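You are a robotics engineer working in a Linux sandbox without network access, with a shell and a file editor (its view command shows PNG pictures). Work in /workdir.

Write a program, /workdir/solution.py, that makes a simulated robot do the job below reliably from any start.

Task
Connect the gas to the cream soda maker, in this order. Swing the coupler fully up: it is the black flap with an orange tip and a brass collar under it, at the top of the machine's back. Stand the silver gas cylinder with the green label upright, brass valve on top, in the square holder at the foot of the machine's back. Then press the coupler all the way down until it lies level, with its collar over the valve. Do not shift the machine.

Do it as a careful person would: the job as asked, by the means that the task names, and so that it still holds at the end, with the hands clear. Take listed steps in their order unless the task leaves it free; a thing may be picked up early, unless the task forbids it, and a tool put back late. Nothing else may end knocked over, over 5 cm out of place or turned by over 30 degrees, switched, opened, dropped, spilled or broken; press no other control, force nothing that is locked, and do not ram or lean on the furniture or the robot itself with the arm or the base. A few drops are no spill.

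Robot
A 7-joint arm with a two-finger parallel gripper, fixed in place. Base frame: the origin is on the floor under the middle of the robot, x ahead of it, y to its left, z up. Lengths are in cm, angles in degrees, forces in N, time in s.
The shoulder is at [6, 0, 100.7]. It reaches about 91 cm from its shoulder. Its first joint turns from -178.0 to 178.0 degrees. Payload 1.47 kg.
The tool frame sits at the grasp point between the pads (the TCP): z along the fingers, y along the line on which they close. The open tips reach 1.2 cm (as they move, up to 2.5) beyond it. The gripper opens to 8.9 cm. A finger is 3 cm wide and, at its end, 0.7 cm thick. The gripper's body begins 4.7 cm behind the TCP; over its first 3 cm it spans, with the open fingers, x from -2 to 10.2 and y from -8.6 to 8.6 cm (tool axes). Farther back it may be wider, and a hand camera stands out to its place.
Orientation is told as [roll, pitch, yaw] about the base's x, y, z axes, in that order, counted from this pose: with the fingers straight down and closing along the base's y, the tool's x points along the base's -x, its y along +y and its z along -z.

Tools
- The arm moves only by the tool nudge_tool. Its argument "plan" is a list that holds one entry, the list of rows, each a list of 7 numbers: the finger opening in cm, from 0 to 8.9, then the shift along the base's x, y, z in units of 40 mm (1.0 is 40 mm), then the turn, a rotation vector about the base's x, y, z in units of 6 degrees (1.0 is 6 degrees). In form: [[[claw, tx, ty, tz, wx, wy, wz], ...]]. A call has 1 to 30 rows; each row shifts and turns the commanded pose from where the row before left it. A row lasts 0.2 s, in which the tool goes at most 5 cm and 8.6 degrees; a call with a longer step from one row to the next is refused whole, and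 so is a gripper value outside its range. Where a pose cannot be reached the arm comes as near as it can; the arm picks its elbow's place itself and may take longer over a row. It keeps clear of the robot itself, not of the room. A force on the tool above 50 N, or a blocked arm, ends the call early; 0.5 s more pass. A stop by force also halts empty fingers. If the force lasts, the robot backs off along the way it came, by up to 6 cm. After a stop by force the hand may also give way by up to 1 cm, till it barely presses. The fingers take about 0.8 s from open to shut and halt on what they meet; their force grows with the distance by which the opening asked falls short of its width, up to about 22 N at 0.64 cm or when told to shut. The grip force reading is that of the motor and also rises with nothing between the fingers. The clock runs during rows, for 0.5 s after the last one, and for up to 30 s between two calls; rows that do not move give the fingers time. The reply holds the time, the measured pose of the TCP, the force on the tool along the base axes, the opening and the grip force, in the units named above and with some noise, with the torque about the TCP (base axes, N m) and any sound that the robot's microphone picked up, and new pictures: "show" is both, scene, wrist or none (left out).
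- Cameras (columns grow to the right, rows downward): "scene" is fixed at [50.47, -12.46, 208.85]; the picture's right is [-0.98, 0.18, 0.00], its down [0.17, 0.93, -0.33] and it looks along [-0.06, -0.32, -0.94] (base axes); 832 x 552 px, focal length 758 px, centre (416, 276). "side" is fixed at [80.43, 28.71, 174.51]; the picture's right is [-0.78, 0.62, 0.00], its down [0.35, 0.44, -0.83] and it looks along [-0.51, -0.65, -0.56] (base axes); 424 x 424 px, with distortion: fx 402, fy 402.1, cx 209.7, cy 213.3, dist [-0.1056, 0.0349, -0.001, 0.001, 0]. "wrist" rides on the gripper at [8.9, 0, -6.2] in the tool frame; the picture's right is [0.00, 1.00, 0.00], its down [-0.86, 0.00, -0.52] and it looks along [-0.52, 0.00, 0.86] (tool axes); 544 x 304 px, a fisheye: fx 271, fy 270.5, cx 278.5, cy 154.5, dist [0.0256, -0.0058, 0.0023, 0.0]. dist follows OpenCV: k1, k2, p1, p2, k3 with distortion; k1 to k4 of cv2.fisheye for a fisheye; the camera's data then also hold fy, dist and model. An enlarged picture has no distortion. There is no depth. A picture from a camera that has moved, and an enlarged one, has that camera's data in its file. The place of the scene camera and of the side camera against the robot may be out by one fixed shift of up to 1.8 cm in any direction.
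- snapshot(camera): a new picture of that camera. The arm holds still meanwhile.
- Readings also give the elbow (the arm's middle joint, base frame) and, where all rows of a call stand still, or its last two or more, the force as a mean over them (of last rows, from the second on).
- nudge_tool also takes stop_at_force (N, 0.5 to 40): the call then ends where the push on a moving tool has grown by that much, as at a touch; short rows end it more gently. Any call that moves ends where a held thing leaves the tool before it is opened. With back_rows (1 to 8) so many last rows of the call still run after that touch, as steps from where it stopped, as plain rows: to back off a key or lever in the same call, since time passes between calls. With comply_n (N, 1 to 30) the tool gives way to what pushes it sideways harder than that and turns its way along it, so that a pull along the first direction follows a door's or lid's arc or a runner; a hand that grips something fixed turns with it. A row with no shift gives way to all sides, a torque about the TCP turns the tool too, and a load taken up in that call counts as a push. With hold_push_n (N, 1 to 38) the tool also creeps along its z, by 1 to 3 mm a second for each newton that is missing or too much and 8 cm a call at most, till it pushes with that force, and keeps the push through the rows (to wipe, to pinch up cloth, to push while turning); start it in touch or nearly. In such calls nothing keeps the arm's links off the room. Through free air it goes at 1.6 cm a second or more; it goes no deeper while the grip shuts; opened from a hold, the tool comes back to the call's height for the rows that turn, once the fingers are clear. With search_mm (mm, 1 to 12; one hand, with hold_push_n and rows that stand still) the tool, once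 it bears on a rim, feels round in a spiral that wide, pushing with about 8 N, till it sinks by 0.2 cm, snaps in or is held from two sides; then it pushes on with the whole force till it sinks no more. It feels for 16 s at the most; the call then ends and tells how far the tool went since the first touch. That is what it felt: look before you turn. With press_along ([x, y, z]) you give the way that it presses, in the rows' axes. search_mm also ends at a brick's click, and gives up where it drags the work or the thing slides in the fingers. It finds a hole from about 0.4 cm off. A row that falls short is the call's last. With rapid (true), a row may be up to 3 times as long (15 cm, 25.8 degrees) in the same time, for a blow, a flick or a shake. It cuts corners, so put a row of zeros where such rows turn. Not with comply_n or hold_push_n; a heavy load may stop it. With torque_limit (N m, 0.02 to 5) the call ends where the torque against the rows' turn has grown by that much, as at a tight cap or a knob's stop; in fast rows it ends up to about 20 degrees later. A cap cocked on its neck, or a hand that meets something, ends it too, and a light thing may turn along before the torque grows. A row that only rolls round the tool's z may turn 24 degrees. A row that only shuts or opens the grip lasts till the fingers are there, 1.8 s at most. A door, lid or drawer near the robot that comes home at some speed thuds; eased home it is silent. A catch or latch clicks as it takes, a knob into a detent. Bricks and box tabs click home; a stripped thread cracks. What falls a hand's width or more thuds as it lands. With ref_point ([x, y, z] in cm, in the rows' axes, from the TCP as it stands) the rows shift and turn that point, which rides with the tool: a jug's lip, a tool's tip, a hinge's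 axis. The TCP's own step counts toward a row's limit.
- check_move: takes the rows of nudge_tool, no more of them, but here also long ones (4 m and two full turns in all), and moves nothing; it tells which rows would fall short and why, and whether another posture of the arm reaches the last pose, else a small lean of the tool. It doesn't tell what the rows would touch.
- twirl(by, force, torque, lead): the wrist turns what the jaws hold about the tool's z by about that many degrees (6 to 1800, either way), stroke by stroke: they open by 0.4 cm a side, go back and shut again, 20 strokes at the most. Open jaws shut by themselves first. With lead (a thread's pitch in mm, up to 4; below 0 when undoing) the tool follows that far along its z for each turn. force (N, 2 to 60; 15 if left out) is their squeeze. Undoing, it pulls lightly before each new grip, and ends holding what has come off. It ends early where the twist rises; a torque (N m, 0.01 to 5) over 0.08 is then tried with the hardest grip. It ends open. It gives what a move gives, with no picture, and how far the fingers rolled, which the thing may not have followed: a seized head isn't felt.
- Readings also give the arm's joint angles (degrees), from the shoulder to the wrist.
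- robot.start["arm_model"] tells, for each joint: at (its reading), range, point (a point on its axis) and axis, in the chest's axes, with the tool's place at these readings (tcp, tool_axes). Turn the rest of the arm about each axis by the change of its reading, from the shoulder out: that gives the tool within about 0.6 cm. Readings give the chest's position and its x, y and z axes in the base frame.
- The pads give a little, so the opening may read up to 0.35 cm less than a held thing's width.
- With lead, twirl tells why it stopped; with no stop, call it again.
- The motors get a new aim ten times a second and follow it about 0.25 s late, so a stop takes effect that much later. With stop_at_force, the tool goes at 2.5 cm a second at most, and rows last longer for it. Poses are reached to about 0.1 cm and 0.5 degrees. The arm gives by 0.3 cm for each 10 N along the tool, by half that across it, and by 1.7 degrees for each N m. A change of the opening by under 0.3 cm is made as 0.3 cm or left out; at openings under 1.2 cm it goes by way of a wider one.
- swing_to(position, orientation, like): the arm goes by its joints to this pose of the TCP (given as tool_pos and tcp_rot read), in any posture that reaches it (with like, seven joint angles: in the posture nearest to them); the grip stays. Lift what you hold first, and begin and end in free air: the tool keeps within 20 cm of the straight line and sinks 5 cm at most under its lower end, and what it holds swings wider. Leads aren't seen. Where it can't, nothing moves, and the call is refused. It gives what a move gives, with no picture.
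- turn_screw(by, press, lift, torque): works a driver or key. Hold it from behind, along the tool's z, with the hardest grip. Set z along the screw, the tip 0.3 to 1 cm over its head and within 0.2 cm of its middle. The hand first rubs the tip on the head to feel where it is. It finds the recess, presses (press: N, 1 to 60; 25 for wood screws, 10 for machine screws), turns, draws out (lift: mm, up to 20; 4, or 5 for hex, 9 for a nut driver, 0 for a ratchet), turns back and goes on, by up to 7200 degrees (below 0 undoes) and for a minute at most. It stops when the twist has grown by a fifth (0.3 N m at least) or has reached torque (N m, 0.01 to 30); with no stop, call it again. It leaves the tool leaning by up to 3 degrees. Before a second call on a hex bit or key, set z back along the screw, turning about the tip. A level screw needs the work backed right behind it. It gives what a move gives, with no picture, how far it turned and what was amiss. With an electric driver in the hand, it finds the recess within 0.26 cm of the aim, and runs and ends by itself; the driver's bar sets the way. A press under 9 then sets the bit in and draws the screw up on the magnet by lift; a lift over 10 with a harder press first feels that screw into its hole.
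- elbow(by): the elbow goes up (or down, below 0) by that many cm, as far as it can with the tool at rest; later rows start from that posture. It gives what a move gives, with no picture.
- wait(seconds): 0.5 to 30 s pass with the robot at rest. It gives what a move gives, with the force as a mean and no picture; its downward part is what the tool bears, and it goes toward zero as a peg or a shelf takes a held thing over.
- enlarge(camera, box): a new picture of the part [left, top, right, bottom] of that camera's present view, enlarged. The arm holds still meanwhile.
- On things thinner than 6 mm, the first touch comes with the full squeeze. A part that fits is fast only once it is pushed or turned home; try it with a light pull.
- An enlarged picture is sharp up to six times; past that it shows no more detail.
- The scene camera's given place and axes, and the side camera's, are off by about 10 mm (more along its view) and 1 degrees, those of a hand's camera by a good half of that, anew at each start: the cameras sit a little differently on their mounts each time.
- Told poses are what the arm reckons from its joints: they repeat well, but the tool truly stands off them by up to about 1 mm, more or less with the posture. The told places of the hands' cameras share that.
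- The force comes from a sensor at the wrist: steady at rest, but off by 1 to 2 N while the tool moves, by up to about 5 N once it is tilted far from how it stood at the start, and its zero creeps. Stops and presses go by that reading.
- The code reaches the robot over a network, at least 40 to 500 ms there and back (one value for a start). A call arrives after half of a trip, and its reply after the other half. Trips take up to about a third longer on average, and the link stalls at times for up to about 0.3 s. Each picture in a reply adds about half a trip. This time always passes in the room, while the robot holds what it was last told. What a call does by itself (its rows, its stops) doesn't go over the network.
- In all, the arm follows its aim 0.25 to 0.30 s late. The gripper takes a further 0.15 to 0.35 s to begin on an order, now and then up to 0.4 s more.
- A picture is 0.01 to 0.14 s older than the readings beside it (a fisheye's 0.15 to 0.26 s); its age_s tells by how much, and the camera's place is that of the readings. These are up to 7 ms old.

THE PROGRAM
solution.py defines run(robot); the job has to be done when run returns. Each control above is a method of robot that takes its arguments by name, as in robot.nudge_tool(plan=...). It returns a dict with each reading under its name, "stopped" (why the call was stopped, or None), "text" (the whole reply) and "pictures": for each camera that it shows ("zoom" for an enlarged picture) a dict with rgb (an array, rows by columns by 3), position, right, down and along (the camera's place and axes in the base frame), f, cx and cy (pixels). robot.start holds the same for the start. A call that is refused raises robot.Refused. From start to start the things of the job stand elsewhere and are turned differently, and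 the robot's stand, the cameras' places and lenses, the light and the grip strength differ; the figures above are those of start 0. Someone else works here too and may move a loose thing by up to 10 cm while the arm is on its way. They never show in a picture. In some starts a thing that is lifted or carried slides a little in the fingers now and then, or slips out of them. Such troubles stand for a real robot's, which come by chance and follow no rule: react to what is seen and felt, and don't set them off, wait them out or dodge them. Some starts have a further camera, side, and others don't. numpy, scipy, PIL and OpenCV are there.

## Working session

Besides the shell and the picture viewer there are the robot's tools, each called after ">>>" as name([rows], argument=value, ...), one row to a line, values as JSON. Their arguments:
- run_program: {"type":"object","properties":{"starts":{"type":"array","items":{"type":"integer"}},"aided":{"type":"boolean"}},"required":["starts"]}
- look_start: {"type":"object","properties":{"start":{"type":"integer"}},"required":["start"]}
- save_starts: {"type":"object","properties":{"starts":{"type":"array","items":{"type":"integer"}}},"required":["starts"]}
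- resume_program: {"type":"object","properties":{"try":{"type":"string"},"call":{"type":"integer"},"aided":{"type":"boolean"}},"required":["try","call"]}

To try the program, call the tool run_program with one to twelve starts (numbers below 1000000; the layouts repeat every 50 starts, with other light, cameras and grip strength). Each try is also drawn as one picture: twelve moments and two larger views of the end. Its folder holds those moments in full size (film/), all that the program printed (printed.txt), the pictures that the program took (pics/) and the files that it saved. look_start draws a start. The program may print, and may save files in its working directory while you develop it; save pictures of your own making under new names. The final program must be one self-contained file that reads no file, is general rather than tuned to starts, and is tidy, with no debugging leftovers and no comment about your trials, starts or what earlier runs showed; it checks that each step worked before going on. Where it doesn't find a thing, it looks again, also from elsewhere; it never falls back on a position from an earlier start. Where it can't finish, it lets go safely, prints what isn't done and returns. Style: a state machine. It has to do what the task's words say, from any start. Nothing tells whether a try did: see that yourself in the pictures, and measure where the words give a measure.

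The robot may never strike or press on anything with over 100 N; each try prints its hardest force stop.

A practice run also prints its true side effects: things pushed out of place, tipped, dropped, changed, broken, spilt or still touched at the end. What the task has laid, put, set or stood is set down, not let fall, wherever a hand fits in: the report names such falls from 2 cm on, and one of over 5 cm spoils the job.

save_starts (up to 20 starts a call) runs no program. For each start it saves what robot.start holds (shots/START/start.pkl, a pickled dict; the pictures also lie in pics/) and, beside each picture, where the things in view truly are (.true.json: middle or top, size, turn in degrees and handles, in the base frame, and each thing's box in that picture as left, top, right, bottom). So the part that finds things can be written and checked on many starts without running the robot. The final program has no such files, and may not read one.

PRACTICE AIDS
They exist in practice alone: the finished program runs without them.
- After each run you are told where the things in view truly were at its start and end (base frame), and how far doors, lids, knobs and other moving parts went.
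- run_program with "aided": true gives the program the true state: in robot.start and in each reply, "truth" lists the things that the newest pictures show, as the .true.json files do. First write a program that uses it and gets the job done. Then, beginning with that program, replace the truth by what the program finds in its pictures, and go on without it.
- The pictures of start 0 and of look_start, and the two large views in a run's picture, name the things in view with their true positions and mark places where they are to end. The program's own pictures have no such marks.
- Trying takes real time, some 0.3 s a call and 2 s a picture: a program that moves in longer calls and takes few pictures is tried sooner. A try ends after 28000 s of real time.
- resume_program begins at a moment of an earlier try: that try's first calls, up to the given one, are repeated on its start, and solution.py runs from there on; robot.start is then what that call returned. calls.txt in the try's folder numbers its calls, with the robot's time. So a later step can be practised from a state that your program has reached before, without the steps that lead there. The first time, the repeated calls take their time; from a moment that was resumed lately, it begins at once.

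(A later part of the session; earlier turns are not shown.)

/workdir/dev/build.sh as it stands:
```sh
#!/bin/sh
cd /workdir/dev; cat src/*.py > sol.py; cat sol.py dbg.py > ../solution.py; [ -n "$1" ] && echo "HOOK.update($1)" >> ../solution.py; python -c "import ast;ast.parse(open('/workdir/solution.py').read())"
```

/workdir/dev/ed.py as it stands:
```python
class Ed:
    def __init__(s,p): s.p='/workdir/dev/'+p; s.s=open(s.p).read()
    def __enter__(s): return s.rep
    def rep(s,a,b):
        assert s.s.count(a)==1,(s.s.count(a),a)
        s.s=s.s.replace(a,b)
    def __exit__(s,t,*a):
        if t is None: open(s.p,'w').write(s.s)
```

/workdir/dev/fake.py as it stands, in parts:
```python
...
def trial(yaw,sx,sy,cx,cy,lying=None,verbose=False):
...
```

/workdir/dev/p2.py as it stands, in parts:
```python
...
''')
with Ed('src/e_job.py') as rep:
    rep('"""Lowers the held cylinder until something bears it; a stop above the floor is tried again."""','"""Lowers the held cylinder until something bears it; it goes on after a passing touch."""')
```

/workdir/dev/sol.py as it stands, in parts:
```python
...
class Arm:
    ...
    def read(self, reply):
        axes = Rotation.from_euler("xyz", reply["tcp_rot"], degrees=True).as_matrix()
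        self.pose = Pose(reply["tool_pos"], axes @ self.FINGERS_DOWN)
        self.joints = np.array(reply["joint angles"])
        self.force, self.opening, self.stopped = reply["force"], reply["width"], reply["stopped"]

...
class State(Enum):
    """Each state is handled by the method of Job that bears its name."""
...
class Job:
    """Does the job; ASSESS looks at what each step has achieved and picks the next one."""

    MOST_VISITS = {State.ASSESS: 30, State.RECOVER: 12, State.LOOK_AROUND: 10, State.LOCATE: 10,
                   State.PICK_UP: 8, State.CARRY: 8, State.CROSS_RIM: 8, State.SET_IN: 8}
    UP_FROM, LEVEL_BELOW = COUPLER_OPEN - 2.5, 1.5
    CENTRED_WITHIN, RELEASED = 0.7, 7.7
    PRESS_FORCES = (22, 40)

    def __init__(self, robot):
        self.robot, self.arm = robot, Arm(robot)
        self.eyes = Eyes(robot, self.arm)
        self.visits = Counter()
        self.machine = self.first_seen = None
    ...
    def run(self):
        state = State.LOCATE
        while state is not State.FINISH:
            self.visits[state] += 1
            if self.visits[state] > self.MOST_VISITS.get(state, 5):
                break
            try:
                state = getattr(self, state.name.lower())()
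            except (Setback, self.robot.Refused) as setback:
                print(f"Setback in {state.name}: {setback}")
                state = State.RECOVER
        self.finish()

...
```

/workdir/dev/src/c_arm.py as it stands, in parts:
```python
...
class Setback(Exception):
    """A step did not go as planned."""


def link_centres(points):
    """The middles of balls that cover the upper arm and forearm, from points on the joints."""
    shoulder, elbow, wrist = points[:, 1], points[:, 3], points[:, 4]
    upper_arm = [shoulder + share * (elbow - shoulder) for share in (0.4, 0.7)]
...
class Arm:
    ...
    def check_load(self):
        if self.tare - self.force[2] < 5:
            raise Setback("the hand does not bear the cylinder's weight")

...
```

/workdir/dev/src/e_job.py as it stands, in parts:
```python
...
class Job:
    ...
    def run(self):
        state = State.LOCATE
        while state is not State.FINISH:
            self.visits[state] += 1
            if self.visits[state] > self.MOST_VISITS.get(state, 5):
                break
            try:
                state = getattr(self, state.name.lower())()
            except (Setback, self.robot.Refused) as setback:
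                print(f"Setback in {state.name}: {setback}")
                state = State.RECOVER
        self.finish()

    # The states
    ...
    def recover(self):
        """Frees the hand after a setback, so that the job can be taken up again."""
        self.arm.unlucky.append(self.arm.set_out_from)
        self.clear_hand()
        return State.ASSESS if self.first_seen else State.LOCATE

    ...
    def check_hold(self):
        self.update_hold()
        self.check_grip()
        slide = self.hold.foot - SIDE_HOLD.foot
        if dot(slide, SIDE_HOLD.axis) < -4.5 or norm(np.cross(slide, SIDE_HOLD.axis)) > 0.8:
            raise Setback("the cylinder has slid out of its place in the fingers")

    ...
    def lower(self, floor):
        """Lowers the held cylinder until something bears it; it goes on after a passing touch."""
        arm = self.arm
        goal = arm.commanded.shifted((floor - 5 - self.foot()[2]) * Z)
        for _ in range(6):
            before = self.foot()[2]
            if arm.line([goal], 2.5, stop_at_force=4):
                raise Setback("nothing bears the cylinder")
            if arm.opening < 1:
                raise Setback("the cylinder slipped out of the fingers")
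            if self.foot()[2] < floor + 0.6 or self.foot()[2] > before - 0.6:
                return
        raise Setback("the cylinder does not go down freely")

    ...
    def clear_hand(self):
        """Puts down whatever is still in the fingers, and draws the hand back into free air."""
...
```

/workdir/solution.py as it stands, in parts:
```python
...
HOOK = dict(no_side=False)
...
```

```bash
cd /workdir/dev; PYTHONPATH=. python - <<'E'
from ed import Ed
with Ed('src/c_arm.py') as rep:
    rep('''    """A step did not go as planned."""
''','''    """A step did not go as planned."""


class Slip(Setback):
    """The cylinder has moved in the fingers, through no fault of the arm's posture."""
''')
    rep('''raise Setback("the hand does not bear''','''raise Slip("the hand does not bear''')
with Ed('src/e_job.py') as rep:
    rep('''                print(f"Setback in {state.name}: {setback}")
''','''                print(f"Setback in {state.name}: {setback}")
                if not isinstance(setback, Slip):
                    self.arm.unlucky.append(self.arm.set_out_from)
''')
    rep('''        self.arm.unlucky.append(self.arm.set_out_from)
        self.clear_hand()
''','''        self.clear_hand()
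''')
    rep('''raise Setback("the cylinder has slid out''','''raise Slip("the cylinder has slid out''')
    rep('''raise Setback("the cylinder slipped out''','''raise Slip("the cylinder slipped out''')
E
sh build.sh; OMP_NUM_THREADS=1 python -c "
from fake import *
trial(20,-58,9,-21,-11)"
```

```text
OK   (20, -58, 9, -21, -11, None) calls 66 swung 490 10s  []
```

>>> run_program(starts=[80,81,82,83,84,85,86,87,88,89,134,169], aided=true)

```text
start 80: the program ran to its end; ended at 174 s after 103 calls; force stops 0; side effects: none; picture: runs/039_start80/film.png
truly, at the start (base frame, cm): gas cylinder coupler middle [44.6, 45.9, 124.2], turned to -3.0 degrees (shut -3.0, open 110.0); spare gas cylinder middle [45.5, 14.4, 105.0], turned -60.0 degrees; gas cylinder bay top [43.9, 46.3, 92.0], turned 65.0 degrees; soda maker gas button middle [55.2, 41.0, 125.4], slid to -0.0 (shut 0.0, open 0.4); soda maker clamp middle [55.8, 40.7, 117.7], slid to 0.02 (shut 0.0, open 3.8)
truly, at the end (base frame, cm): gas cylinder coupler middle [44.6, 45.9, 124.4], turned to -0.6 degrees (shut -3.0, open 110.0); spare gas cylinder middle [43.8, 46.4, 107.0], turned -41.0 degrees; soda maker gas button middle [55.2, 41.0, 125.4], slid to -0.0 (shut 0.0, open 0.4); soda maker clamp middle [55.8, 40.7, 117.6], slid to 0.05 (shut 0.0, open 3.8); soda maker middle [50.2, 43.3, 107.5], turned 65.0 degrees
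truly, parts that move: gas cylinder coupler turns from -3 (shut) to 110 (open) degrees: -3 at the start, -3 to 110 on the way, -0.6 at the end; soda maker gas button slides from 0 (shut) to 4 (open) mm: -0 at the start, -0 to -0 on the way, -0 at the end; soda maker clamp slides from 0 (shut) to 38 (open) mm: 0.2 at the start, 0.2 to 0.5 on the way, 0.5 at the end
Done: the gas is connected; the machine is 0.0 cm from where it was.
locate survey assess lift_coupler assess pick_up carry cross_rim set_in assess press_coupler assess finish

start 81: the program ran to its end; ended at 179 s after 110 calls; force stops 0; side effects: none; picture: runs/039_start81/film.png
truly, at the start (base frame, cm): gas cylinder coupler middle [45.9, -51.7, 124.2], turned to -3.0 degrees (shut -3.0, open 110.0); spare gas cylinder middle [16.5, -62.1, 105.0], turned 121.0 degrees; gas cylinder bay top [46.3, -51.0, 92.0], turned -25.0 degrees; notebook middle [53.0, -12.7, 90.6], turned 139.0 degrees
truly, at the end (base frame, cm): gas cylinder coupler middle [45.9, -51.6, 124.4], turned to -0.6 degrees (shut -3.0, open 110.0); spare gas cylinder middle [46.7, -50.8, 107.0], turned 139.0 degrees; soda maker gas button middle [41.0, -62.2, 125.4], slid to -0.0 (shut 0.0, open 0.4); soda maker clamp middle [40.7, -62.9, 117.6], slid to 0.05 (shut 0.0, open 3.8); soda maker middle [43.3, -57.2, 107.5], turned -25.0 degrees
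truly, parts that move: gas cylinder coupler turns from -3 (shut) to 110 (open) degrees: -3 at the start, -3 to 110 on the way, -0.6 at the end; soda maker gas button slides from 0 (shut) to 4 (open) mm: -0 at the start, -0 to -0 on the way, -0 at the end; soda maker clamp slides from 0 (shut) to 38 (open) mm: 0.2 at the start, 0.2 to 0.5 on the way, 0.5 at the end
Done: the gas is connected; the machine is 0.0 cm from where it was.
locate survey assess lift_coupler assess pick_up carry cross_rim set_in assess press_coupler assess finish

start 82: the program ran to its end; ended at 264 s after 153 calls; force stops 0; side effects: none; picture: runs/039_start82/film.png
truly, at the start (base frame, cm): gas cylinder coupler middle [64.0, 0.9, 124.2], turned to -3.0 degrees (shut -3.0, open 110.0); spare gas cylinder middle [39.6, -15.0, 105.0], turned 61.0 degrees; gas cylinder bay top [63.8, 1.7, 92.0], turned 20.0 degrees; soda maker gas button middle [68.0, -10.0, 125.4], slid to -0.0 (shut 0.0, open 0.4); soda maker clamp middle [68.2, -10.6, 117.7], slid to 0.02 (shut 0.0, open 3.8); soda maker middle [66.1, -4.8, 107.5], turned 20.0 degrees
truly, at the end (base frame, cm): gas cylinder coupler middle [64.0, 0.9, 124.4], turned to -0.6 degrees (shut -3.0, open 110.0); spare gas cylinder middle [63.8, 1.8, 107.0], turned 75.0 degrees; soda maker gas button middle [68.0, -10.0, 125.4], slid to -0.0 (shut 0.0, open 0.4); soda maker clamp middle [68.3, -10.7, 117.6], slid to 0.06 (shut 0.0, open 3.8); soda maker middle [66.1, -4.9, 107.5], turned 20.0 degrees
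truly, parts that move: gas cylinder coupler turns from -3 (shut) to 110 (open) degrees: -3 at the start, -3 to 110 on the way, -0.6 at the end; soda maker gas button slides from 0 (shut) to 4 (open) mm: -0 at the start, -0 to -0 on the way, -0 at the end; soda maker clamp slides from 0 (shut) to 38 (open) mm: 0.2 at the start, 0.2 to 0.6 on the way, 0.6 at the end
Setback in CARRY: the hand does not bear the cylinder's weight
Done: the gas is connected; the machine is 0.0 cm from where it was.
locate survey assess lift_coupler assess pick_up carry recover assess pick_up carry cross_rim set_in assess regrip set_in assess press_coupler assess finish

start 83: the program ran to its end; ended at 189 s after 107 calls; force stops 0; side effects: none; picture: runs/039_start83/film.png
truly, at the start (base frame, cm): gas cylinder coupler middle [64.0, 10.9, 124.2], turned to -3.0 degrees (shut -3.0, open 110.0); spare gas cylinder middle [64.9, -14.3, 105.0], turned -116.0 degrees; gas cylinder bay top [63.8, 11.7, 92.0], turned 20.0 degrees; soda maker gas button middle [68.0, 0.0, 125.4], slid to -0.0 (shut 0.0, open 0.4); soda maker clamp middle [68.2, -0.6, 117.7], slid to 0.02 (shut 0.0, open 3.8); soda maker middle [66.1, 5.2, 107.5], turned 20.0 degrees
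truly, at the end (base frame, cm): gas cylinder coupler middle [64.0, 11.0, 124.4], turned to -0.6 degrees (shut -3.0, open 110.0); spare gas cylinder middle [63.8, 11.7, 107.0], turned -133.0 degrees; soda maker gas button middle [68.0, 0.0, 125.4], slid to -0.0 (shut 0.0, open 0.4); soda maker clamp middle [68.2, -0.6, 117.6], slid to 0.05 (shut 0.0, open 3.8); soda maker middle [66.1, 5.2, 107.5], turned 20.0 degrees
truly, parts that move: gas cylinder coupler turns from -3 (shut) to 110 (open) degrees: -3 at the start, -3 to 110 on the way, -0.6 at the end; soda maker gas button slides from 0 (shut) to 4 (open) mm: -0 at the start, -0 to -0 on the way, -0 at the end; soda maker clamp slides from 0 (shut) to 38 (open) mm: 0.2 at the start, 0.2 to 0.5 on the way, 0.5 at the end
Done: the gas is connected; the machine is 0.0 cm from where it was.
locate survey assess lift_coupler assess pick_up carry cross_rim set_in assess press_coupler assess finish

start 84: the program ran to its end; ended at 202 s after 127 calls; force stops 0; side effects: none; picture: runs/039_start84/film.png
truly, at the start (base frame, cm): gas cylinder coupler middle [25.9, -69.0, 124.2], turned to -3.0 degrees (shut -3.0, open 110.0); spare gas cylinder middle [2.2, -48.0, 105.0], turned -18.0 degrees; gas cylinder bay top [26.7, -68.8, 92.0], turned -70.0 degrees
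truly, at the end (base frame, cm): gas cylinder coupler middle [26.0, -69.0, 124.4], turned to -0.6 degrees (shut -3.0, open 110.0); spare gas cylinder middle [26.8, -68.8, 107.0], turned 18.0 degrees; gas cylinder bay top [26.7, -68.8, 92.0], turned -70.0 degrees; soda maker gas button middle [15.0, -73.0, 125.4], slid to -0.0 (shut 0.0, open 0.4); soda maker clamp middle [14.4, -73.2, 117.6], slid to 0.05 (shut 0.0, open 3.8); soda maker middle [20.2, -71.1, 107.5], turned -70.0 degrees
truly, parts that move: gas cylinder coupler turns from -3 (shut) to 110 (open) degrees: -3 at the start, -3 to 110 on the way, -0.6 at the end; soda maker gas button slides from 0 (shut) to 4 (open) mm: -0 at the start, -0 to -0 on the way, -0 at the end; soda maker clamp slides from 0 (shut) to 38 (open) mm: 0.2 at the start, 0.2 to 0.5 on the way, 0.5 at the end
Setback in SET_IN: the cylinder has slid out of its place in the fingers
Done: the gas is connected; the machine is 0.0 cm from where it was.
locate survey assess lift_coupler assess pick_up carry cross_rim set_in recover assess regrip set_in assess press_coupler assess finish

start 85: the program ran to its end; ended at 200 s after 110 calls; force stops 0; side effects: none; picture: runs/039_start85/film.png
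truly, at the start (base frame, cm): gas cylinder coupler middle [69.0, -4.1, 124.2], turned to -3.0 degrees (shut -3.0, open 110.0); spare gas cylinder middle [47.2, -30.1, 105.0], turned 164.0 degrees; gas cylinder bay top [68.8, -3.3, 92.0], turned 20.0 degrees; soda maker gas button middle [73.0, -15.0, 125.4], slid to -0.0 (shut 0.0, open 0.4); soda maker middle [71.1, -9.8, 107.5], turned 20.0 degrees; soda maker clamp middle [73.2, -15.6, 117.7], slid to 0.02 (shut 0.0, open 3.8)
truly, at the end (base frame, cm): gas cylinder coupler middle [69.0, -4.0, 124.4], turned to -0.6 degrees (shut -3.0, open 110.0); spare gas cylinder middle [68.6, -3.1, 107.0], turned -174.0 degrees; soda maker gas button middle [73.0, -15.0, 125.4], slid to -0.0 (shut 0.0, open 0.4); soda maker clamp middle [73.2, -15.6, 117.6], slid to 0.05 (shut 0.0, open 3.8); soda maker middle [71.1, -9.8, 107.5], turned 20.0 degrees
truly, parts that move: gas cylinder coupler turns from -3 (shut) to 110 (open) degrees: -3 at the start, -3 to 109.9 on the way, -0.6 at the end; soda maker gas button slides from 0 (shut) to 4 (open) mm: -0 at the start, -0 to -0 on the way, -0 at the end; soda maker clamp slides from 0 (shut) to 38 (open) mm: 0.2 at the start, 0.2 to 0.5 on the way, 0.5 at the end
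Done: the gas is connected; the machine is 0.0 cm from where it was.
locate survey assess lift_coupler assess pick_up carry cross_rim set_in assess press_coupler assess finish

start 86: the program ran to its end; ended at 178 s after 104 calls; force stops 0; side effects: none; picture: runs/039_start86/film.png
truly, at the start (base frame, cm): gas cylinder coupler middle [45.9, -51.7, 124.2], turned to -3.0 degrees (shut -3.0, open 110.0); spare gas cylinder middle [16.5, -58.5, 105.0], turned -126.0 degrees; gas cylinder bay top [46.3, -51.0, 92.0], turned -25.0 degrees; notebook middle [53.0, -12.7, 90.6], turned 139.0 degrees
truly, at the end (base frame, cm): gas cylinder coupler middle [46.0, -51.6, 124.4], turned to -0.6 degrees (shut -3.0, open 110.0); spare gas cylinder middle [46.4, -50.9, 107.0], turned -107.0 degrees; soda maker gas button middle [41.0, -62.2, 125.4], slid to -0.0 (shut 0.0, open 0.4); soda maker clamp middle [40.7, -62.9, 117.6], slid to 0.05 (shut 0.0, open 3.8); soda maker middle [43.3, -57.2, 107.5], turned -25.0 degrees
truly, parts that move: gas cylinder coupler turns from -3 (shut) to 110 (open) degrees: -3 at the start, -3 to 110 on the way, -0.6 at the end; soda maker gas button slides from 0 (shut) to 4 (open) mm: -0 at the start, -0 to -0 on the way, -0 at the end; soda maker clamp slides from 0 (shut) to 38 (open) mm: 0.2 at the start, 0.2 to 0.5 on the way, 0.5 at the end
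Done: the gas is connected; the machine is 0.0 cm from where it was.
locate survey assess lift_coupler assess pick_up carry cross_rim set_in assess press_coupler assess finish

start 87: the program ran to its end; ended at 206 s after 123 calls; force stops 0; side effects: none; picture: runs/039_start87/film.png
truly, at the start (base frame, cm): gas cylinder coupler middle [24.1, 69.0, 124.2], turned to -3.0 degrees (shut -3.0, open 110.0); spare gas cylinder middle [48.8, 44.1, 105.0], turned -157.0 degrees; gas cylinder bay top [23.3, 68.8, 92.0], turned 110.0 degrees
truly, at the end (base frame, cm): gas cylinder coupler middle [24.0, 69.0, 124.4], turned to -0.6 degrees (shut -3.0, open 110.0); spare gas cylinder middle [23.4, 68.7, 107.0], turned -149.0 degrees; soda maker gas button middle [35.0, 73.0, 125.4], slid to -0.0 (shut 0.0, open 0.4); soda maker clamp middle [35.6, 73.2, 117.6], slid to 0.04 (shut 0.0, open 3.8); soda maker middle [29.8, 71.1, 107.5], turned 110.0 degrees
truly, parts that move: gas cylinder coupler turns from -3 (shut) to 110 (open) degrees: -3 at the start, -3 to 110 on the way, -0.6 at the end; soda maker gas button slides from 0 (shut) to 4 (open) mm: -0 at the start, -0 to -0 on the way, -0 at the end; soda maker clamp slides from 0 (shut) to 38 (open) mm: 0.2 at the start, 0.2 to 0.4 on the way, 0.4 at the end
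Done: the gas is connected; the machine is 0.0 cm from where it was.
locate survey assess lift_coupler assess pick_up carry cross_rim set_in assess press_coupler assess finish

start 88: the program ran to its end; ended at 180 s after 103 calls; force stops 0; side effects: none; picture: runs/039_start88/film.png
truly, at the start (base frame, cm): gas cylinder coupler middle [42.4, -48.2, 124.2], turned to -3.0 degrees (shut -3.0, open 110.0); spare gas cylinder middle [19.1, -48.5, 105.0], turned 2.0 degrees; gas cylinder bay top [42.7, -47.4, 92.0], turned -25.0 degrees; notebook middle [49.5, -9.2, 90.6], turned 139.0 degrees
truly, at the end (base frame, cm): gas cylinder coupler middle [42.4, -48.1, 124.4], turned to -0.6 degrees (shut -3.0, open 110.0); spare gas cylinder middle [42.9, -47.2, 107.0], turned 12.0 degrees; soda maker gas button middle [37.5, -58.7, 125.4], slid to -0.0 (shut 0.0, open 0.4); soda maker clamp middle [37.2, -59.3, 117.6], slid to 0.04 (shut 0.0, open 3.8); soda maker middle [39.8, -53.7, 107.5], turned -25.0 degrees
truly, parts that move: gas cylinder coupler turns from -3 (shut) to 110 (open) degrees: -3 at the start, -3 to 110 on the way, -0.6 at the end; soda maker gas button slides from 0 (shut) to 4 (open) mm: -0 at the start, -0 to -0 on the way, -0 at the end; soda maker clamp slides from 0 (shut) to 38 (open) mm: 0.2 at the start, 0.2 to 0.4 on the way, 0.4 at the end
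Done: the gas is connected; the machine is 0.0 cm from where it was.
locate survey assess lift_coupler assess pick_up carry cross_rim set_in assess press_coupler assess finish

start 89: the program ran to its end; ended at 413 s after 252 calls; force stops 0; side effects: none; picture: runs/039_start89/film.png
truly, at the start (base frame, cm): gas cylinder coupler middle [45.9, -44.6, 124.2], turned to -3.0 degrees (shut -3.0, open 110.0); spare gas cylinder middle [3.3, -52.4, 105.0], turned 115.0 degrees; notebook middle [53.0, -5.7, 90.6], turned 139.0 degrees
truly, at the end (base frame, cm): gas cylinder coupler middle [46.0, -44.6, 124.4], turned to -0.6 degrees (shut -3.0, open 110.0); spare gas cylinder middle [46.3, -43.8, 107.0], turned 128.0 degrees; soda maker gas button middle [41.0, -55.2, 125.4], slid to -0.0 (shut 0.0, open 0.4); soda maker clamp middle [40.7, -55.8, 117.6], slid to 0.04 (shut 0.0, open 3.8); soda maker middle [43.3, -50.2, 107.5], turned -25.0 degrees
truly, parts that move: gas cylinder coupler turns from -3 (shut) to 110 (open) degrees: -3 at the start, -3 to 110 on the way, -0.6 at the end; soda maker gas button slides from 0 (shut) to 4 (open) mm: -0 at the start, -0 to -0 on the way, -0 at the end; soda maker clamp slides from 0 (shut) to 38 (open) mm: 0.2 at the start, 0.2 to 0.4 on the way, 0.4 at the end; baking chest top drawer slides from 0 (shut) to 406 (open) mm: 0 at the start, 0 to 0 on the way, 0 at the end
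Setback in CARRY: the hand does not bear the cylinder's weight
Setback in CARRY: the hand does not bear the cylinder's weight
Setback in PICK_UP: the hand does not bear the cylinder's weight
Setback in CARRY: the hand does not bear the cylinder's weight
Setback in PICK_UP: the hand does not bear the cylinder's weight
Setback in CARRY: the hand does not bear the cylinder's weight
Done: the gas is connected; the machine is 0.0 cm from where it was.
locate survey assess lift_coupler assess pick_up carry recover assess pick_up carry recover assess pick_up recover assess pick_up carry recover assess pick_up recover assess pick_up carry recover assess pick_up carry cross_rim set_in assess press_coupler assess finish

start 134: the program ran to its end; ended at 184 s after 108 calls; force stops 0; side effects: none; picture: runs/039_start134/film.png
truly, at the start (base frame, cm): gas cylinder coupler middle [25.9, -69.0, 124.2], turned to -3.0 degrees (shut -3.0, open 110.0); spare gas cylinder middle [2.2, -48.0, 105.0], turned -18.0 degrees; gas cylinder bay top [26.7, -68.8, 92.0], turned -70.0 degrees
truly, at the end (base frame, cm): gas cylinder coupler middle [26.0, -69.0, 124.4], turned to -0.7 degrees (shut -3.0, open 110.0); spare gas cylinder middle [26.4, -68.9, 107.0], turned 18.0 degrees; soda maker gas button middle [15.0, -73.0, 125.4], slid to -0.0 (shut 0.0, open 0.4); soda maker clamp middle [14.4, -73.2, 117.6], slid to 0.05 (shut 0.0, open 3.8); soda maker middle [20.2, -71.1, 107.5], turned -70.0 degrees
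truly, parts that move: gas cylinder coupler turns from -3 (shut) to 110 (open) degrees: -3 at the start, -3 to 110 on the way, -0.7 at the end; soda maker gas button slides from 0 (shut) to 4 (open) mm: -0 at the start, -0 to -0 on the way, -0 at the end; soda maker clamp slides from 0 (shut) to 38 (open) mm: 0.2 at the start, 0.2 to 0.5 on the way, 0.5 at the end
Done: the gas is connected; the machine is 0.0 cm from where it was.
locate survey assess lift_coupler assess pick_up carry cross_rim set_in assess press_coupler assess finish

start 169: the program ran to its end; ended at 181 s after 113 calls; force stops 0; side effects: none; picture: runs/039_start169/film.png
truly, at the start (base frame, cm): gas cylinder coupler middle [31.8, -58.8, 124.2], turned to -3.0 degrees (shut -3.0, open 110.0); spare gas cylinder middle [7.4, -75.9, 105.0], turned -96.0 degrees; gas cylinder bay top [32.1, -58.1, 92.0], turned -25.0 degrees; notebook middle [38.9, -19.8, 90.6], turned 139.0 degrees
truly, at the end (base frame, cm): gas cylinder coupler middle [31.8, -58.7, 124.4], turned to -0.6 degrees (shut -3.0, open 110.0); spare gas cylinder middle [32.1, -57.9, 107.0], turned -127.0 degrees; gas cylinder bay top [32.1, -58.1, 92.0], turned -25.0 degrees; soda maker gas button middle [26.9, -69.3, 125.4], slid to -0.0 (shut 0.0, open 0.4); soda maker clamp middle [26.6, -69.9, 117.6], slid to 0.05 (shut 0.0, open 3.8); soda maker middle [29.2, -64.3, 107.5], turned -25.0 degrees
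truly, parts that move: gas cylinder coupler turns from -3 (shut) to 110 (open) degrees: -3 at the start, -3 to 110 on the way, -0.6 at the end; soda maker gas button slides from 0 (shut) to 4 (open) mm: -0 at the start, -0 to -0 on the way, -0 at the end; soda maker clamp slides from 0 (shut) to 38 (open) mm: 0.2 at the start, 0.2 to 0.5 on the way, 0.5 at the end
Done: the gas is connected; the machine is 0.0 cm from where it was.
locate survey assess lift_coupler assess pick_up carry cross_rim set_in assess press_coupler assess finish
```

```bash
cd /workdir/runs/039_start89; grep -B4 -A3 "^Setback" full.txt | grep -v "fit \|evidence\|   -> \|== recover\|^--" | sed 's/T \[[^]]*\]//; s/\[[ 0-9-]*\] gap [0-9.]*//' | cut -c1-130; cd ..; for d in 039_start82 039_start84; do echo == $d; awk '/== set_in/{g=1} g{print} /== regrip/{exit}' $d/full.txt | grep -v "fit \|pic.*\(scene\|side\)" | sed 's/T \[[^]]*\]//; s/\[[ 0-9-]*\] gap [0-9.]*//' | cut -c1-170; done
```

```text
== carry
   #60 nudge t=96.8 [-33.95 -23.73  20.82]  F [ 0.9 -0.7  0.1]  w 6.04 rows 6 stopped in row 6: the force on the tool changed by a
   #61 wait t=97.9 [-33.89 -23.79  20.79]  F [ 1.6 -0.1  3.8]  w 5.87   
Setback in CARRY: the hand does not bear the cylinder's weight
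   #62 wait t=99.0 [-33.89 -23.79  20.79]  F [ 1.8 -0.1  3.7]  w 5.87   
   #63 pic 22 wrist true cyl [-33.97 -23.98  15.08] tilt 0 in hand [-5.47 -0.02  1.66]
   #87 nudge t=145.6 [-26.82 -14.58  20.53]  F [  0.    0.1 -10.1]  w 5.97 rows 6  
   #88 nudge t=148.0 [-25.04 -12.22  20.52]  F [  0.2   0.  -10. ]  w 5.97 rows 9  
   #89 nudge t=150.0 [-23.34 -10.17  20.73]  F [ 1.6 -0.7  0.7]  w 6.11 rows 6 stopped in row 6: the force on the tool changed by 
   #90 wait t=151.1 [-23.38 -10.18  20.69]  F [ 1.5 -0.4  2.8]  w 5.97   
Setback in CARRY: the hand does not bear the cylinder's weight
   #91 wait t=152.2 [-23.38 -10.18  20.69]  F [ 1.4 -0.3  2.9]  w 5.97   
   #92 pic 30 wrist true cyl [-23.37 -10.41  15.08] tilt 0 in hand [-5.36 -0.03  1.67]
   #108 nudge t=181.2 [-23.38 -10.06  16.98]  F [0.2 0.3 0.2]  w 8.88 rows 5  
   #109 nudge t=183.4 [-23.36 -10.09  16.96]  F [ 2.1 -0.4  0.1]  w 5.97 rows 1  
   #110 nudge t=186.0 [-23.38 -10.07  20.64]  F [-0.7  1.1  3.6]  w 5.97 rows 4  
Setback in PICK_UP: the hand does not bear the cylinder's weight
   #111 wait t=187.0 [-23.38 -10.07  20.64]  F [-0.4  0.5  3.4]  w 5.97   
   #112 pic 38 wrist true cyl [-23.42 -10.54  15.08] tilt 0 in hand [-5.26 -0.04  1.87]
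   #142 nudge t=238.0 [-14.4    1.62  26.2 ]  F [  0.5   0.1 -10.3]  w 5.97 rows 6  
   #143 nudge t=239.8 [-14.42   1.66  29.13]  F [  0.2   0.2 -10.2]  w 5.97 rows 6  
   #144 nudge t=241.5 [-14.36   1.65  31.05]  F [0.1 0.1 0.1]  w 5.97 rows 6 stopped in row 6: the force on the tool changed by as
   #145 wait t=242.6 [-14.33   1.64  30.96]  F [ 0.9 -0.1  0.1]  w 2.15   
Setback in CARRY: the hand does not bear the cylinder's weight
   #146 wait t=243.7 [-14.34   1.65  30.96]  F [ 0.9 -0.2  0.3]  w 2.15   
   #147 pic 50 wrist true cyl [-14.18   1.19  15.08] tilt 1 in hand [-15.24  -0.13   4.49]
   #163 nudge t=271.0 [-14.11   1.53  16.93]  F [ 0.3  0.2 -0.2]  w 8.88 rows 5  
   #164 nudge t=273.1 [-14.09   1.55  16.98]  F [ 1.2 -0.3  0.2]  w 5.97 rows 1  
   #165 nudge t=274.5 [-14.12   1.5   20.79]  F [-1.3  1.   2.4]  w 5.91 rows 4  
Setback in PICK_UP: the hand does not bear the cylinder's weight
   #166 wait t=275.5 [-14.13   1.51  20.79]  F [-1.5  1.2  3.9]  w 5.91   
   #167 pic 58 wrist true cyl [-14.13   1.33  15.08] tilt 0 in hand [-5.47  0.01  1.65]
   #189 pic 69 side true cyl [-14.31   1.24  18.48] tilt 0 in hand [-1.81  0.02  0.9 ]
   #190 nudge t=312.6 [-14.39   1.61  23.73]  F [ 1.7 -0.3  0.5]  w 6.04 rows 6 stopped in row 6: the force on the tool changed by
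   #191 wait t=313.7 [-14.39   1.68  23.65]  F [ 1.6 -0.1  4.5]  w 5.87   
Setback in CARRY: the hand does not bear the cylinder's weight
   #192 wait t=314.8 [-14.39   1.68  23.65]  F [ 1.6 -0.2  3.8]  w 5.87   
   #193 pic 70 wrist true cyl [-14.31   1.24  15.08] tilt 0 in hand [-8.17 -0.04  2.61]
== 039_start82
== set_in
   #103 nudge t=182.1 [ 0.    0.41 22.93]  F [  0.5   0.1 -10.6]  w 5.89 rows 30 stopped in row 20: the force on the tool changed by as much as was ask 
   #104 nudge t=184.7 [-0.07  0.44 19.66]  F [ 0.4  0.1 -7.9]  w 5.89 rows 19 stopped in row 9: the force on the tool changed by as much as was aske 
   #105 nudge t=185.9 [-0.12  0.43 19.66]  F [ 1.   0.1 -6.8]  w 5.89 rows 12 stopped in row 2: the force on the tool changed by as much as was aske 
   #106 pic 39 wrist true cyl [-0.08  0.07 17.12] tilt 3 in hand [-2.36  0.03  0.99]
   #107 nudge t=188.1 [-0.1   0.44 19.7 ]  F [ 0.1  0.1 -0.3]  w 7.65 rows 1  
   #108 nudge t=191.2 [-1.34  7.14 31.47]  F [ 0.2  0.1 -0.4]  w 7.65 rows 11  
   -> State.ASSESS machine [ 63.8    1.66  89.98  20.22 109.97] cyl (array([63.65,  1.88, 92.34]), array([-0.06,  0.27,  2.35]), array([-0.,  0.,  1.])) cpu 0.4
== assess
   #110 pic 41 wrist true cyl [ 0.12 -0.85 17.02] tilt 0 in hand [-11.88  -0.04  11.56]
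        evidence scene+wrist+side [ 0.09 -0.93  2.  ]  0.56
   -> State.REGRIP machine [ 63.8    1.66  89.98  20.22 109.9 ] cyl (array([64.21,  0.81, 91.98]), array([ 0.09, -0.93,  2.  ]), array([0., 0., 1.])) cpu 0.7
== regrip
== 039_start84
== set_in
   #81 nudge t=134.4 [-0.14  0.26 26.78]  F [ 1.1 -1.4  1.2]  w 6.05 rows 30 stopped in row 13: the force on the tool changed by as much as was ask 
   #82 nudge t=135.5 [-0.22  0.28 26.7 ]  F [ 1.  -0.8  0.9]  w 5.89 rows 26 stopped in row 2: the force on the tool changed by as much as was aske 
   #83 pic 27 wrist true cyl [-0.01 -0.11 16.95] tilt 0 in hand [-9.32  0.05  2.91]
Setback in SET_IN: the cylinder has slid out of its place in the fingers
== recover
   #84 wait t=137.1 [-0.15  0.3  26.7 ]  F [ 1.  -1.5  0. ]  w 5.89   
   #85 pic 28 wrist true cyl [-0.01 -0.11 16.95] tilt 0 in hand [-9.31  0.08  2.93]
   #86 nudge t=138.8 [-0.16  0.29 26.71]  F [ 0.8 -1.2  0.4]  w 5.89 rows 15 stopped in row 3: the force on the tool changed by as much as was aske 
   #87 nudge t=140.1 [-0.16  0.28 26.71]  F [0.3 0.  0.3]  w 7.63 rows 1  
   #88 nudge t=142.7 [-2.97  6.35 37.05]  F [ 0.5 -0.2  0. ]  w 7.63 rows 10  
   -> State.ASSESS machine [ 26.8  -68.88  90.05 -69.98 109.59] cyl (array([ 26.98, -68.81,  92.1 ]), array([-0.  ,  0.18,  2.05]), array([-0.,  0.,  1.])) cpu 0.4
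== assess
   #90 pic 30 wrist true cyl [ 0.11 -0.05 16.95] tilt 0 in hand [-17.54  -0.16  12.12]
        evidence scene+wrist+side [ 0.25 -0.01  2.  ]  0.53
   -> State.REGRIP machine [ 26.8  -68.88  90.05 -69.98 109.02] cyl (array([ 26.88, -69.12,  92.05]), array([ 0.25, -0.01,  2.  ]), array([0., 0., 1.])) cpu 0.6
== regrip
```

```bash
cd /workdir/dev; PYTHONPATH=. python - <<'E'
from ed import Ed
with Ed('src/e_job.py') as rep:
    rep('''    MOST_VISITS = {State.ASSESS: 30, State.RECOVER: 12, State.LOOK_AROUND: 10, State.LOCATE: 10,
                   State.PICK_UP: 8, State.CARRY: 8, State.CROSS_RIM: 8, State.SET_IN: 8}
''','''    MOST_VISITS = {State.ASSESS: 60, State.RECOVER: 30, State.LOOK_AROUND: 12, State.LOCATE: 10,
                   State.PICK_UP: 24, State.CARRY: 24, State.CROSS_RIM: 12, State.SET_IN: 12}
''')
    rep("self.MOST_VISITS.get(state, 5)","self.MOST_VISITS.get(state, 6)")
E
sh build.sh; python - <<'E'
import ast,re,collections
s=open('/workdir/dev/sol.py').read().rstrip()+'\n'
open('/workdir/solution.py','w').write(s)
t=ast.parse(s)
defs=set()
for n in ast.walk(t):
    if isinstance(n,(ast.FunctionDef,ast.ClassDef)): defs.add(n.name)
for n in t.body:
    if isinstance(n,ast.Assign):
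        for x in ast.walk(n.targets[0]):
            if isinstance(x,ast.Name): defs.add(x.id)
c=collections.Counter(re.findall(r'\w+',s))
print('used once:',sorted(d for d in defs if c[d]<2 and not d.startswith('__')))
print([i for i,l in enumerate(s.split('\n')) if len(l)>100], len(s.split('\n')))
print(re.findall(r'.*(?:open\(|pickle|truth|HOOK|debug|trial|start \d).*',s))
E
md5sum ../solution.py; sed -n '/^class Arm/,/^# ----/p' sol.py | sed -n '60,140p'; OMP_NUM_THREADS=1 python -c "
from fake import *
trial(20,-58,9,-21,-11); trial(65,-58,15,-20,-15,200)"
```

```text
used once: ['assess', 'cross_rim', 'drag_out', 'lift_coupler', 'locate', 'look_around', 'pick_up', 'press_coupler', 'recover', 'regrip', 'set_in', 'stand_up', 'survey']
[] 1754
['        def misfits(trial):', '                                   for (view, edges, _), m in zip(scene(trial), matches)])', '        trial = placed(state)', '        return [(view, trial.body_outline(view.eye), [trial, *others]) for view in views]', '        trial = machine.with_angle(state[0])', '        return [(view, trial.coupler_outline(view.eye), [trial, *others]) for view in views]', '    for view, trials in zip(views, zip(*(scene([angle]) for angle in angles))):', '        shown = [edges.shown & view.sees(edges.points, screens) for _, edges, screens in trials]', '        edges = Edges.stack([edges for _, edges, _ in trials])', '    freedoms, spread, trials = [shift(X), shift(Y)], [2, 2], grid(near, near)', '        trials = grid(np.linspace(-3, 3, 21), near, np.linspace(-3, 3, 5))', '    result = fit(scene, trials[outline_scores(views, placed(trials), 0.15).argmax()], spread, FINE)']
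f96825b7802626abd95125b5a457e1d0  ../solution.py
            self.read(self.robot.swing_to(position=pose.p.tolist(), like=joints.tolist(),
                                          orientation=orientation.tolist()))
        except self.robot.Refused:
            return False
        if self.stopped or self.miss(pose) > 1:
            self.commanded = self.pose
            raise Setback(f"a swing ended early ({self.stopped or 'it fell short'})")
        self.commanded = pose
        return True

    def travel(self, planner, goals):
        """Swings by any clear way to one of the goals; it plans anew where the arm departs."""
        surcharge = sum(100 * (norm(goals.joints - joints) < 50) for joints in self.unlucky)
        goals, missed = Options(goals.joints, goals.cost + surcharge), []
        for _ in range(6):
            for joints in planner.free_way(self.joints, goals, self.chance, missed):
                if not self.swing(joints) or np.abs(self.joints - joints).max() > 12:
                    missed.append(joints)
                    break
            else:
                self.set_out_from = self.joints
                return
        raise Setback("the arm does not take the planned way")

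    def grasp(self):
        self.tare = self.force[2]
        self.set_fingers(0)

    def check_load(self):
        if self.tare - self.force[2] < 5:
            raise Slip("the hand does not bear the cylinder's weight")

    def bear(self, pose):
        """Takes a load toward a pose, halting to weigh it whenever the force changes."""
        for _ in range(3):
            self.line([pose], 2.5, stop_at_force=5)
            if not self.stopped:
                return
            self.settle()
            self.check_load()
        raise Setback("something is in the cylinder's way")

    def carry(self, stages):
        """Bears a load from stage to stage, and keeps the arm to postures that lead on."""
        found, _ = chains([Options(self.joints[None], 0.0), *stages])
        if len(found) == 0:
            raise Setback("the arm cannot go on from this posture")
        for joints, pose in zip(found[0, 1:], self.kinematics.poses(found[0, 1:])):
            if self.miss(pose) > 1:
                self.bear(pose)
            if self.miss(pose) > 1 or np.abs(self.joints - joints).max() > 8:
                for posture in swings(self.joints, joints):
                    self.swing(posture)
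            self.check_load()


# ------------------------------------------------------------------------------------------------
OK   (20, -58, 9, -21, -11, None) calls 66 swung 490 9s  []
OK   (65, -58, 15, -20, -15, 200) calls 83 swung 657 10s  []
```

```bash
cd /workdir/dev; cp ../solution.py final_040.py; sh build.sh "drop=True, no_side=True, seed=5"
```

```text
(no output)
```

>>> run_program(starts=[184,187,182,183,185], aided=true)

```text
start 184: the program ran to its end; ended at 283 s after 138 calls; force stops 0; side effects: none; picture: runs/040_start184/film.png
truly, at the start (base frame, cm): gas cylinder coupler middle [25.9, -69.0, 124.2], turned to -3.0 degrees (shut -3.0, open 110.0); spare gas cylinder middle [2.2, -48.0, 105.0], turned -18.0 degrees; gas cylinder bay top [26.7, -68.8, 92.0], turned -70.0 degrees
truly, at the end (base frame, cm): gas cylinder coupler middle [26.0, -69.0, 124.4], turned to -0.6 degrees (shut -3.0, open 110.0); spare gas cylinder middle [26.8, -68.7, 107.0], turned 13.0 degrees; soda maker gas button middle [15.0, -73.0, 125.4], slid to -0.0 (shut 0.0, open 0.4); soda maker clamp middle [14.4, -73.2, 117.6], slid to 0.06 (shut 0.0, open 3.8); soda maker middle [20.2, -71.1, 107.5], turned -70.0 degrees
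truly, parts that move: gas cylinder coupler turns from -3 (shut) to 110 (open) degrees: -3 at the start, -3 to 110 on the way, -0.6 at the end; soda maker gas button slides from 0 (shut) to 4 (open) mm: -0 at the start, -0 to -0 on the way, -0 at the end; soda maker clamp slides from 0 (shut) to 38 (open) mm: 0.2 at the start, 0.2 to 0.6 on the way, 0.6 at the end; baking chest top drawer slides from 0 (shut) to 406 (open) mm: 0 at the start, 0 to 0 on the way, 0 at the end
HOOK dropped rim
Setback in CARRY: test drop
Done: the gas is connected; the machine is 0.0 cm from where it was.
locate survey assess lift_coupler assess look_around assess pick_up recover assess pick_up carry cross_rim set_in assess press_coupler assess finish

start 187: the program ran to its end; ended at 226 s after 130 calls; force stops 0; side effects: none; picture: runs/040_start187/film.png
truly, at the start (base frame, cm): gas cylinder coupler middle [24.1, 69.0, 124.2], turned to -3.0 degrees (shut -3.0, open 110.0); spare gas cylinder middle [48.8, 44.1, 105.0], turned -157.0 degrees; gas cylinder bay top [23.3, 68.8, 92.0], turned 110.0 degrees
truly, at the end (base frame, cm): gas cylinder coupler middle [24.0, 69.0, 124.4], turned to -0.6 degrees (shut -3.0, open 110.0); spare gas cylinder middle [23.3, 68.7, 107.0], turned -151.0 degrees; soda maker gas button middle [35.0, 73.0, 125.4], slid to -0.0 (shut 0.0, open 0.4); soda maker clamp middle [35.6, 73.2, 117.6], slid to 0.05 (shut 0.0, open 3.8); soda maker middle [29.8, 71.1, 107.5], turned 110.0 degrees
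truly, parts that move: gas cylinder coupler turns from -3 (shut) to 110 (open) degrees: -3 at the start, -3 to 110 on the way, -0.6 at the end; soda maker gas button slides from 0 (shut) to 4 (open) mm: -0 at the start, -0 to -0 on the way, -0 at the end; soda maker clamp slides from 0 (shut) to 38 (open) mm: 0.2 at the start, 0.2 to 0.5 on the way, 0.5 at the end
Setback in CARRY: the hand does not bear the cylinder's weight
Done: the gas is connected; the machine is 0.0 cm from where it was.
locate survey assess lift_coupler assess pick_up recover assess pick_up carry cross_rim set_in assess press_coupler assess finish

start 182: the program ran to its end; ended at 249 s after 122 calls; force stops 0; side effects: none; picture: runs/040_start182/film.png
truly, at the start (base frame, cm): gas cylinder coupler middle [64.0, 0.9, 124.2], turned to -3.0 degrees (shut -3.0, open 110.0); spare gas cylinder middle [39.6, -15.0, 105.0], turned 61.0 degrees; gas cylinder bay top [63.8, 1.7, 92.0], turned 20.0 degrees; soda maker gas button middle [68.0, -10.0, 125.4], slid to -0.0 (shut 0.0, open 0.4); soda maker clamp middle [68.2, -10.6, 117.7], slid to 0.02 (shut 0.0, open 3.8); soda maker middle [66.1, -4.8, 107.5], turned 20.0 degrees
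truly, at the end (base frame, cm): gas cylinder coupler middle [64.1, 1.0, 124.4], turned to -0.6 degrees (shut -3.0, open 110.0); spare gas cylinder middle [63.8, 1.7, 107.0], turned 62.0 degrees; soda maker gas button middle [68.0, -10.0, 125.4], slid to -0.0 (shut 0.0, open 0.4); soda maker clamp middle [68.3, -10.7, 117.6], slid to 0.06 (shut 0.0, open 3.8); soda maker middle [66.2, -4.8, 107.5], turned 20.0 degrees
truly, parts that move: gas cylinder coupler turns from -3 (shut) to 110 (open) degrees: -3 at the start, -3 to 110 on the way, -0.6 at the end; soda maker gas button slides from 0 (shut) to 4 (open) mm: -0 at the start, -0 to -0 on the way, -0 at the end; soda maker clamp slides from 0 (shut) to 38 (open) mm: 0.2 at the start, 0.2 to 0.6 on the way, 0.6 at the end
HOOK dropped in
Setback in CARRY: test drop
Done: the gas is connected; the machine is 0.0 cm from where it was.
locate survey assess lift_coupler assess look_around assess pick_up recover assess regrip set_in assess press_coupler assess finish

start 183: the program ran to its end; ended at 225 s after 117 calls; force stops 0; side effects: none; picture: runs/040_start183/film.png
truly, at the start (base frame, cm): gas cylinder coupler middle [64.0, 10.9, 124.2], turned to -3.0 degrees (shut -3.0, open 110.0); spare gas cylinder middle [64.9, -14.3, 105.0], turned -116.0 degrees; gas cylinder bay top [63.8, 11.7, 92.0], turned 20.0 degrees; soda maker gas button middle [68.0, 0.0, 125.4], slid to -0.0 (shut 0.0, open 0.4); soda maker clamp middle [68.2, -0.6, 117.7], slid to 0.02 (shut 0.0, open 3.8); soda maker middle [66.1, 5.2, 107.5], turned 20.0 degrees
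truly, at the end (base frame, cm): gas cylinder coupler middle [64.0, 11.0, 124.4], turned to -0.6 degrees (shut -3.0, open 110.0); spare gas cylinder middle [63.6, 11.8, 107.0], turned -132.0 degrees; soda maker gas button middle [68.0, 0.0, 125.4], slid to -0.0 (shut 0.0, open 0.4); soda maker clamp middle [68.2, -0.6, 117.6], slid to 0.05 (shut 0.0, open 3.8); soda maker middle [66.1, 5.2, 107.5], turned 20.0 degrees
truly, parts that move: gas cylinder coupler turns from -3 (shut) to 110 (open) degrees: -3 at the start, -3 to 110 on the way, -0.6 at the end; soda maker gas button slides from 0 (shut) to 4 (open) mm: -0 at the start, -0 to -0 on the way, -0 at the end; soda maker clamp slides from 0 (shut) to 38 (open) mm: 0.2 at the start, 0.2 to 0.5 on the way, 0.5 at the end
Setback in CARRY: the hand does not bear the cylinder's weight
Done: the gas is connected; the machine is 0.0 cm from where it was.
locate survey assess lift_coupler assess pick_up recover assess pick_up carry cross_rim set_in assess press_coupler assess finish

start 185: the program ran to its end; ended at 218 s after 124 calls; force stops 0; side effects: none; picture: runs/040_start185/film.png
truly, at the start (base frame, cm): gas cylinder coupler middle [69.0, -4.1, 124.2], turned to -3.0 degrees (shut -3.0, open 110.0); spare gas cylinder middle [47.2, -30.1, 105.0], turned 164.0 degrees; gas cylinder bay top [68.8, -3.3, 92.0], turned 20.0 degrees; notebook middle [46.5, 28.5, 90.6], turned -176.0 degrees
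truly, at the end (base frame, cm): gas cylinder coupler middle [69.0, -4.0, 124.4], turned to -0.6 degrees (shut -3.0, open 110.0); spare gas cylinder middle [68.7, -3.3, 107.0], turned -175.0 degrees; soda maker gas button middle [73.0, -15.0, 125.4], slid to -0.0 (shut 0.0, open 0.4); soda maker clamp middle [73.2, -15.6, 117.6], slid to 0.04 (shut 0.0, open 3.8); soda maker middle [71.1, -9.8, 107.5], turned 20.0 degrees
truly, parts that move: gas cylinder coupler turns from -3 (shut) to 110 (open) degrees: -3 at the start, -3 to 110 on the way, -0.6 at the end; soda maker gas button slides from 0 (shut) to 4 (open) mm: -0 at the start, -0 to -0 on the way, -0 at the end; soda maker clamp slides from 0 (shut) to 38 (open) mm: 0.2 at the start, 0.2 to 0.4 on the way, 0.4 at the end; baking chest top drawer slides from 0 (shut) to 406 (open) mm: 0 at the start, 0 to 0 on the way, 0 at the end
HOOK dropped rim
Setback in CARRY: test drop
Done: the gas is connected; the machine is 0.0 cm from where it was.
locate survey assess lift_coupler assess pick_up recover assess pick_up carry cross_rim set_in assess press_coupler assess finish
```

```bash
cd /workdir/dev; sh build.sh "drop='topple', seed=7"
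```

```text
(no output)
```

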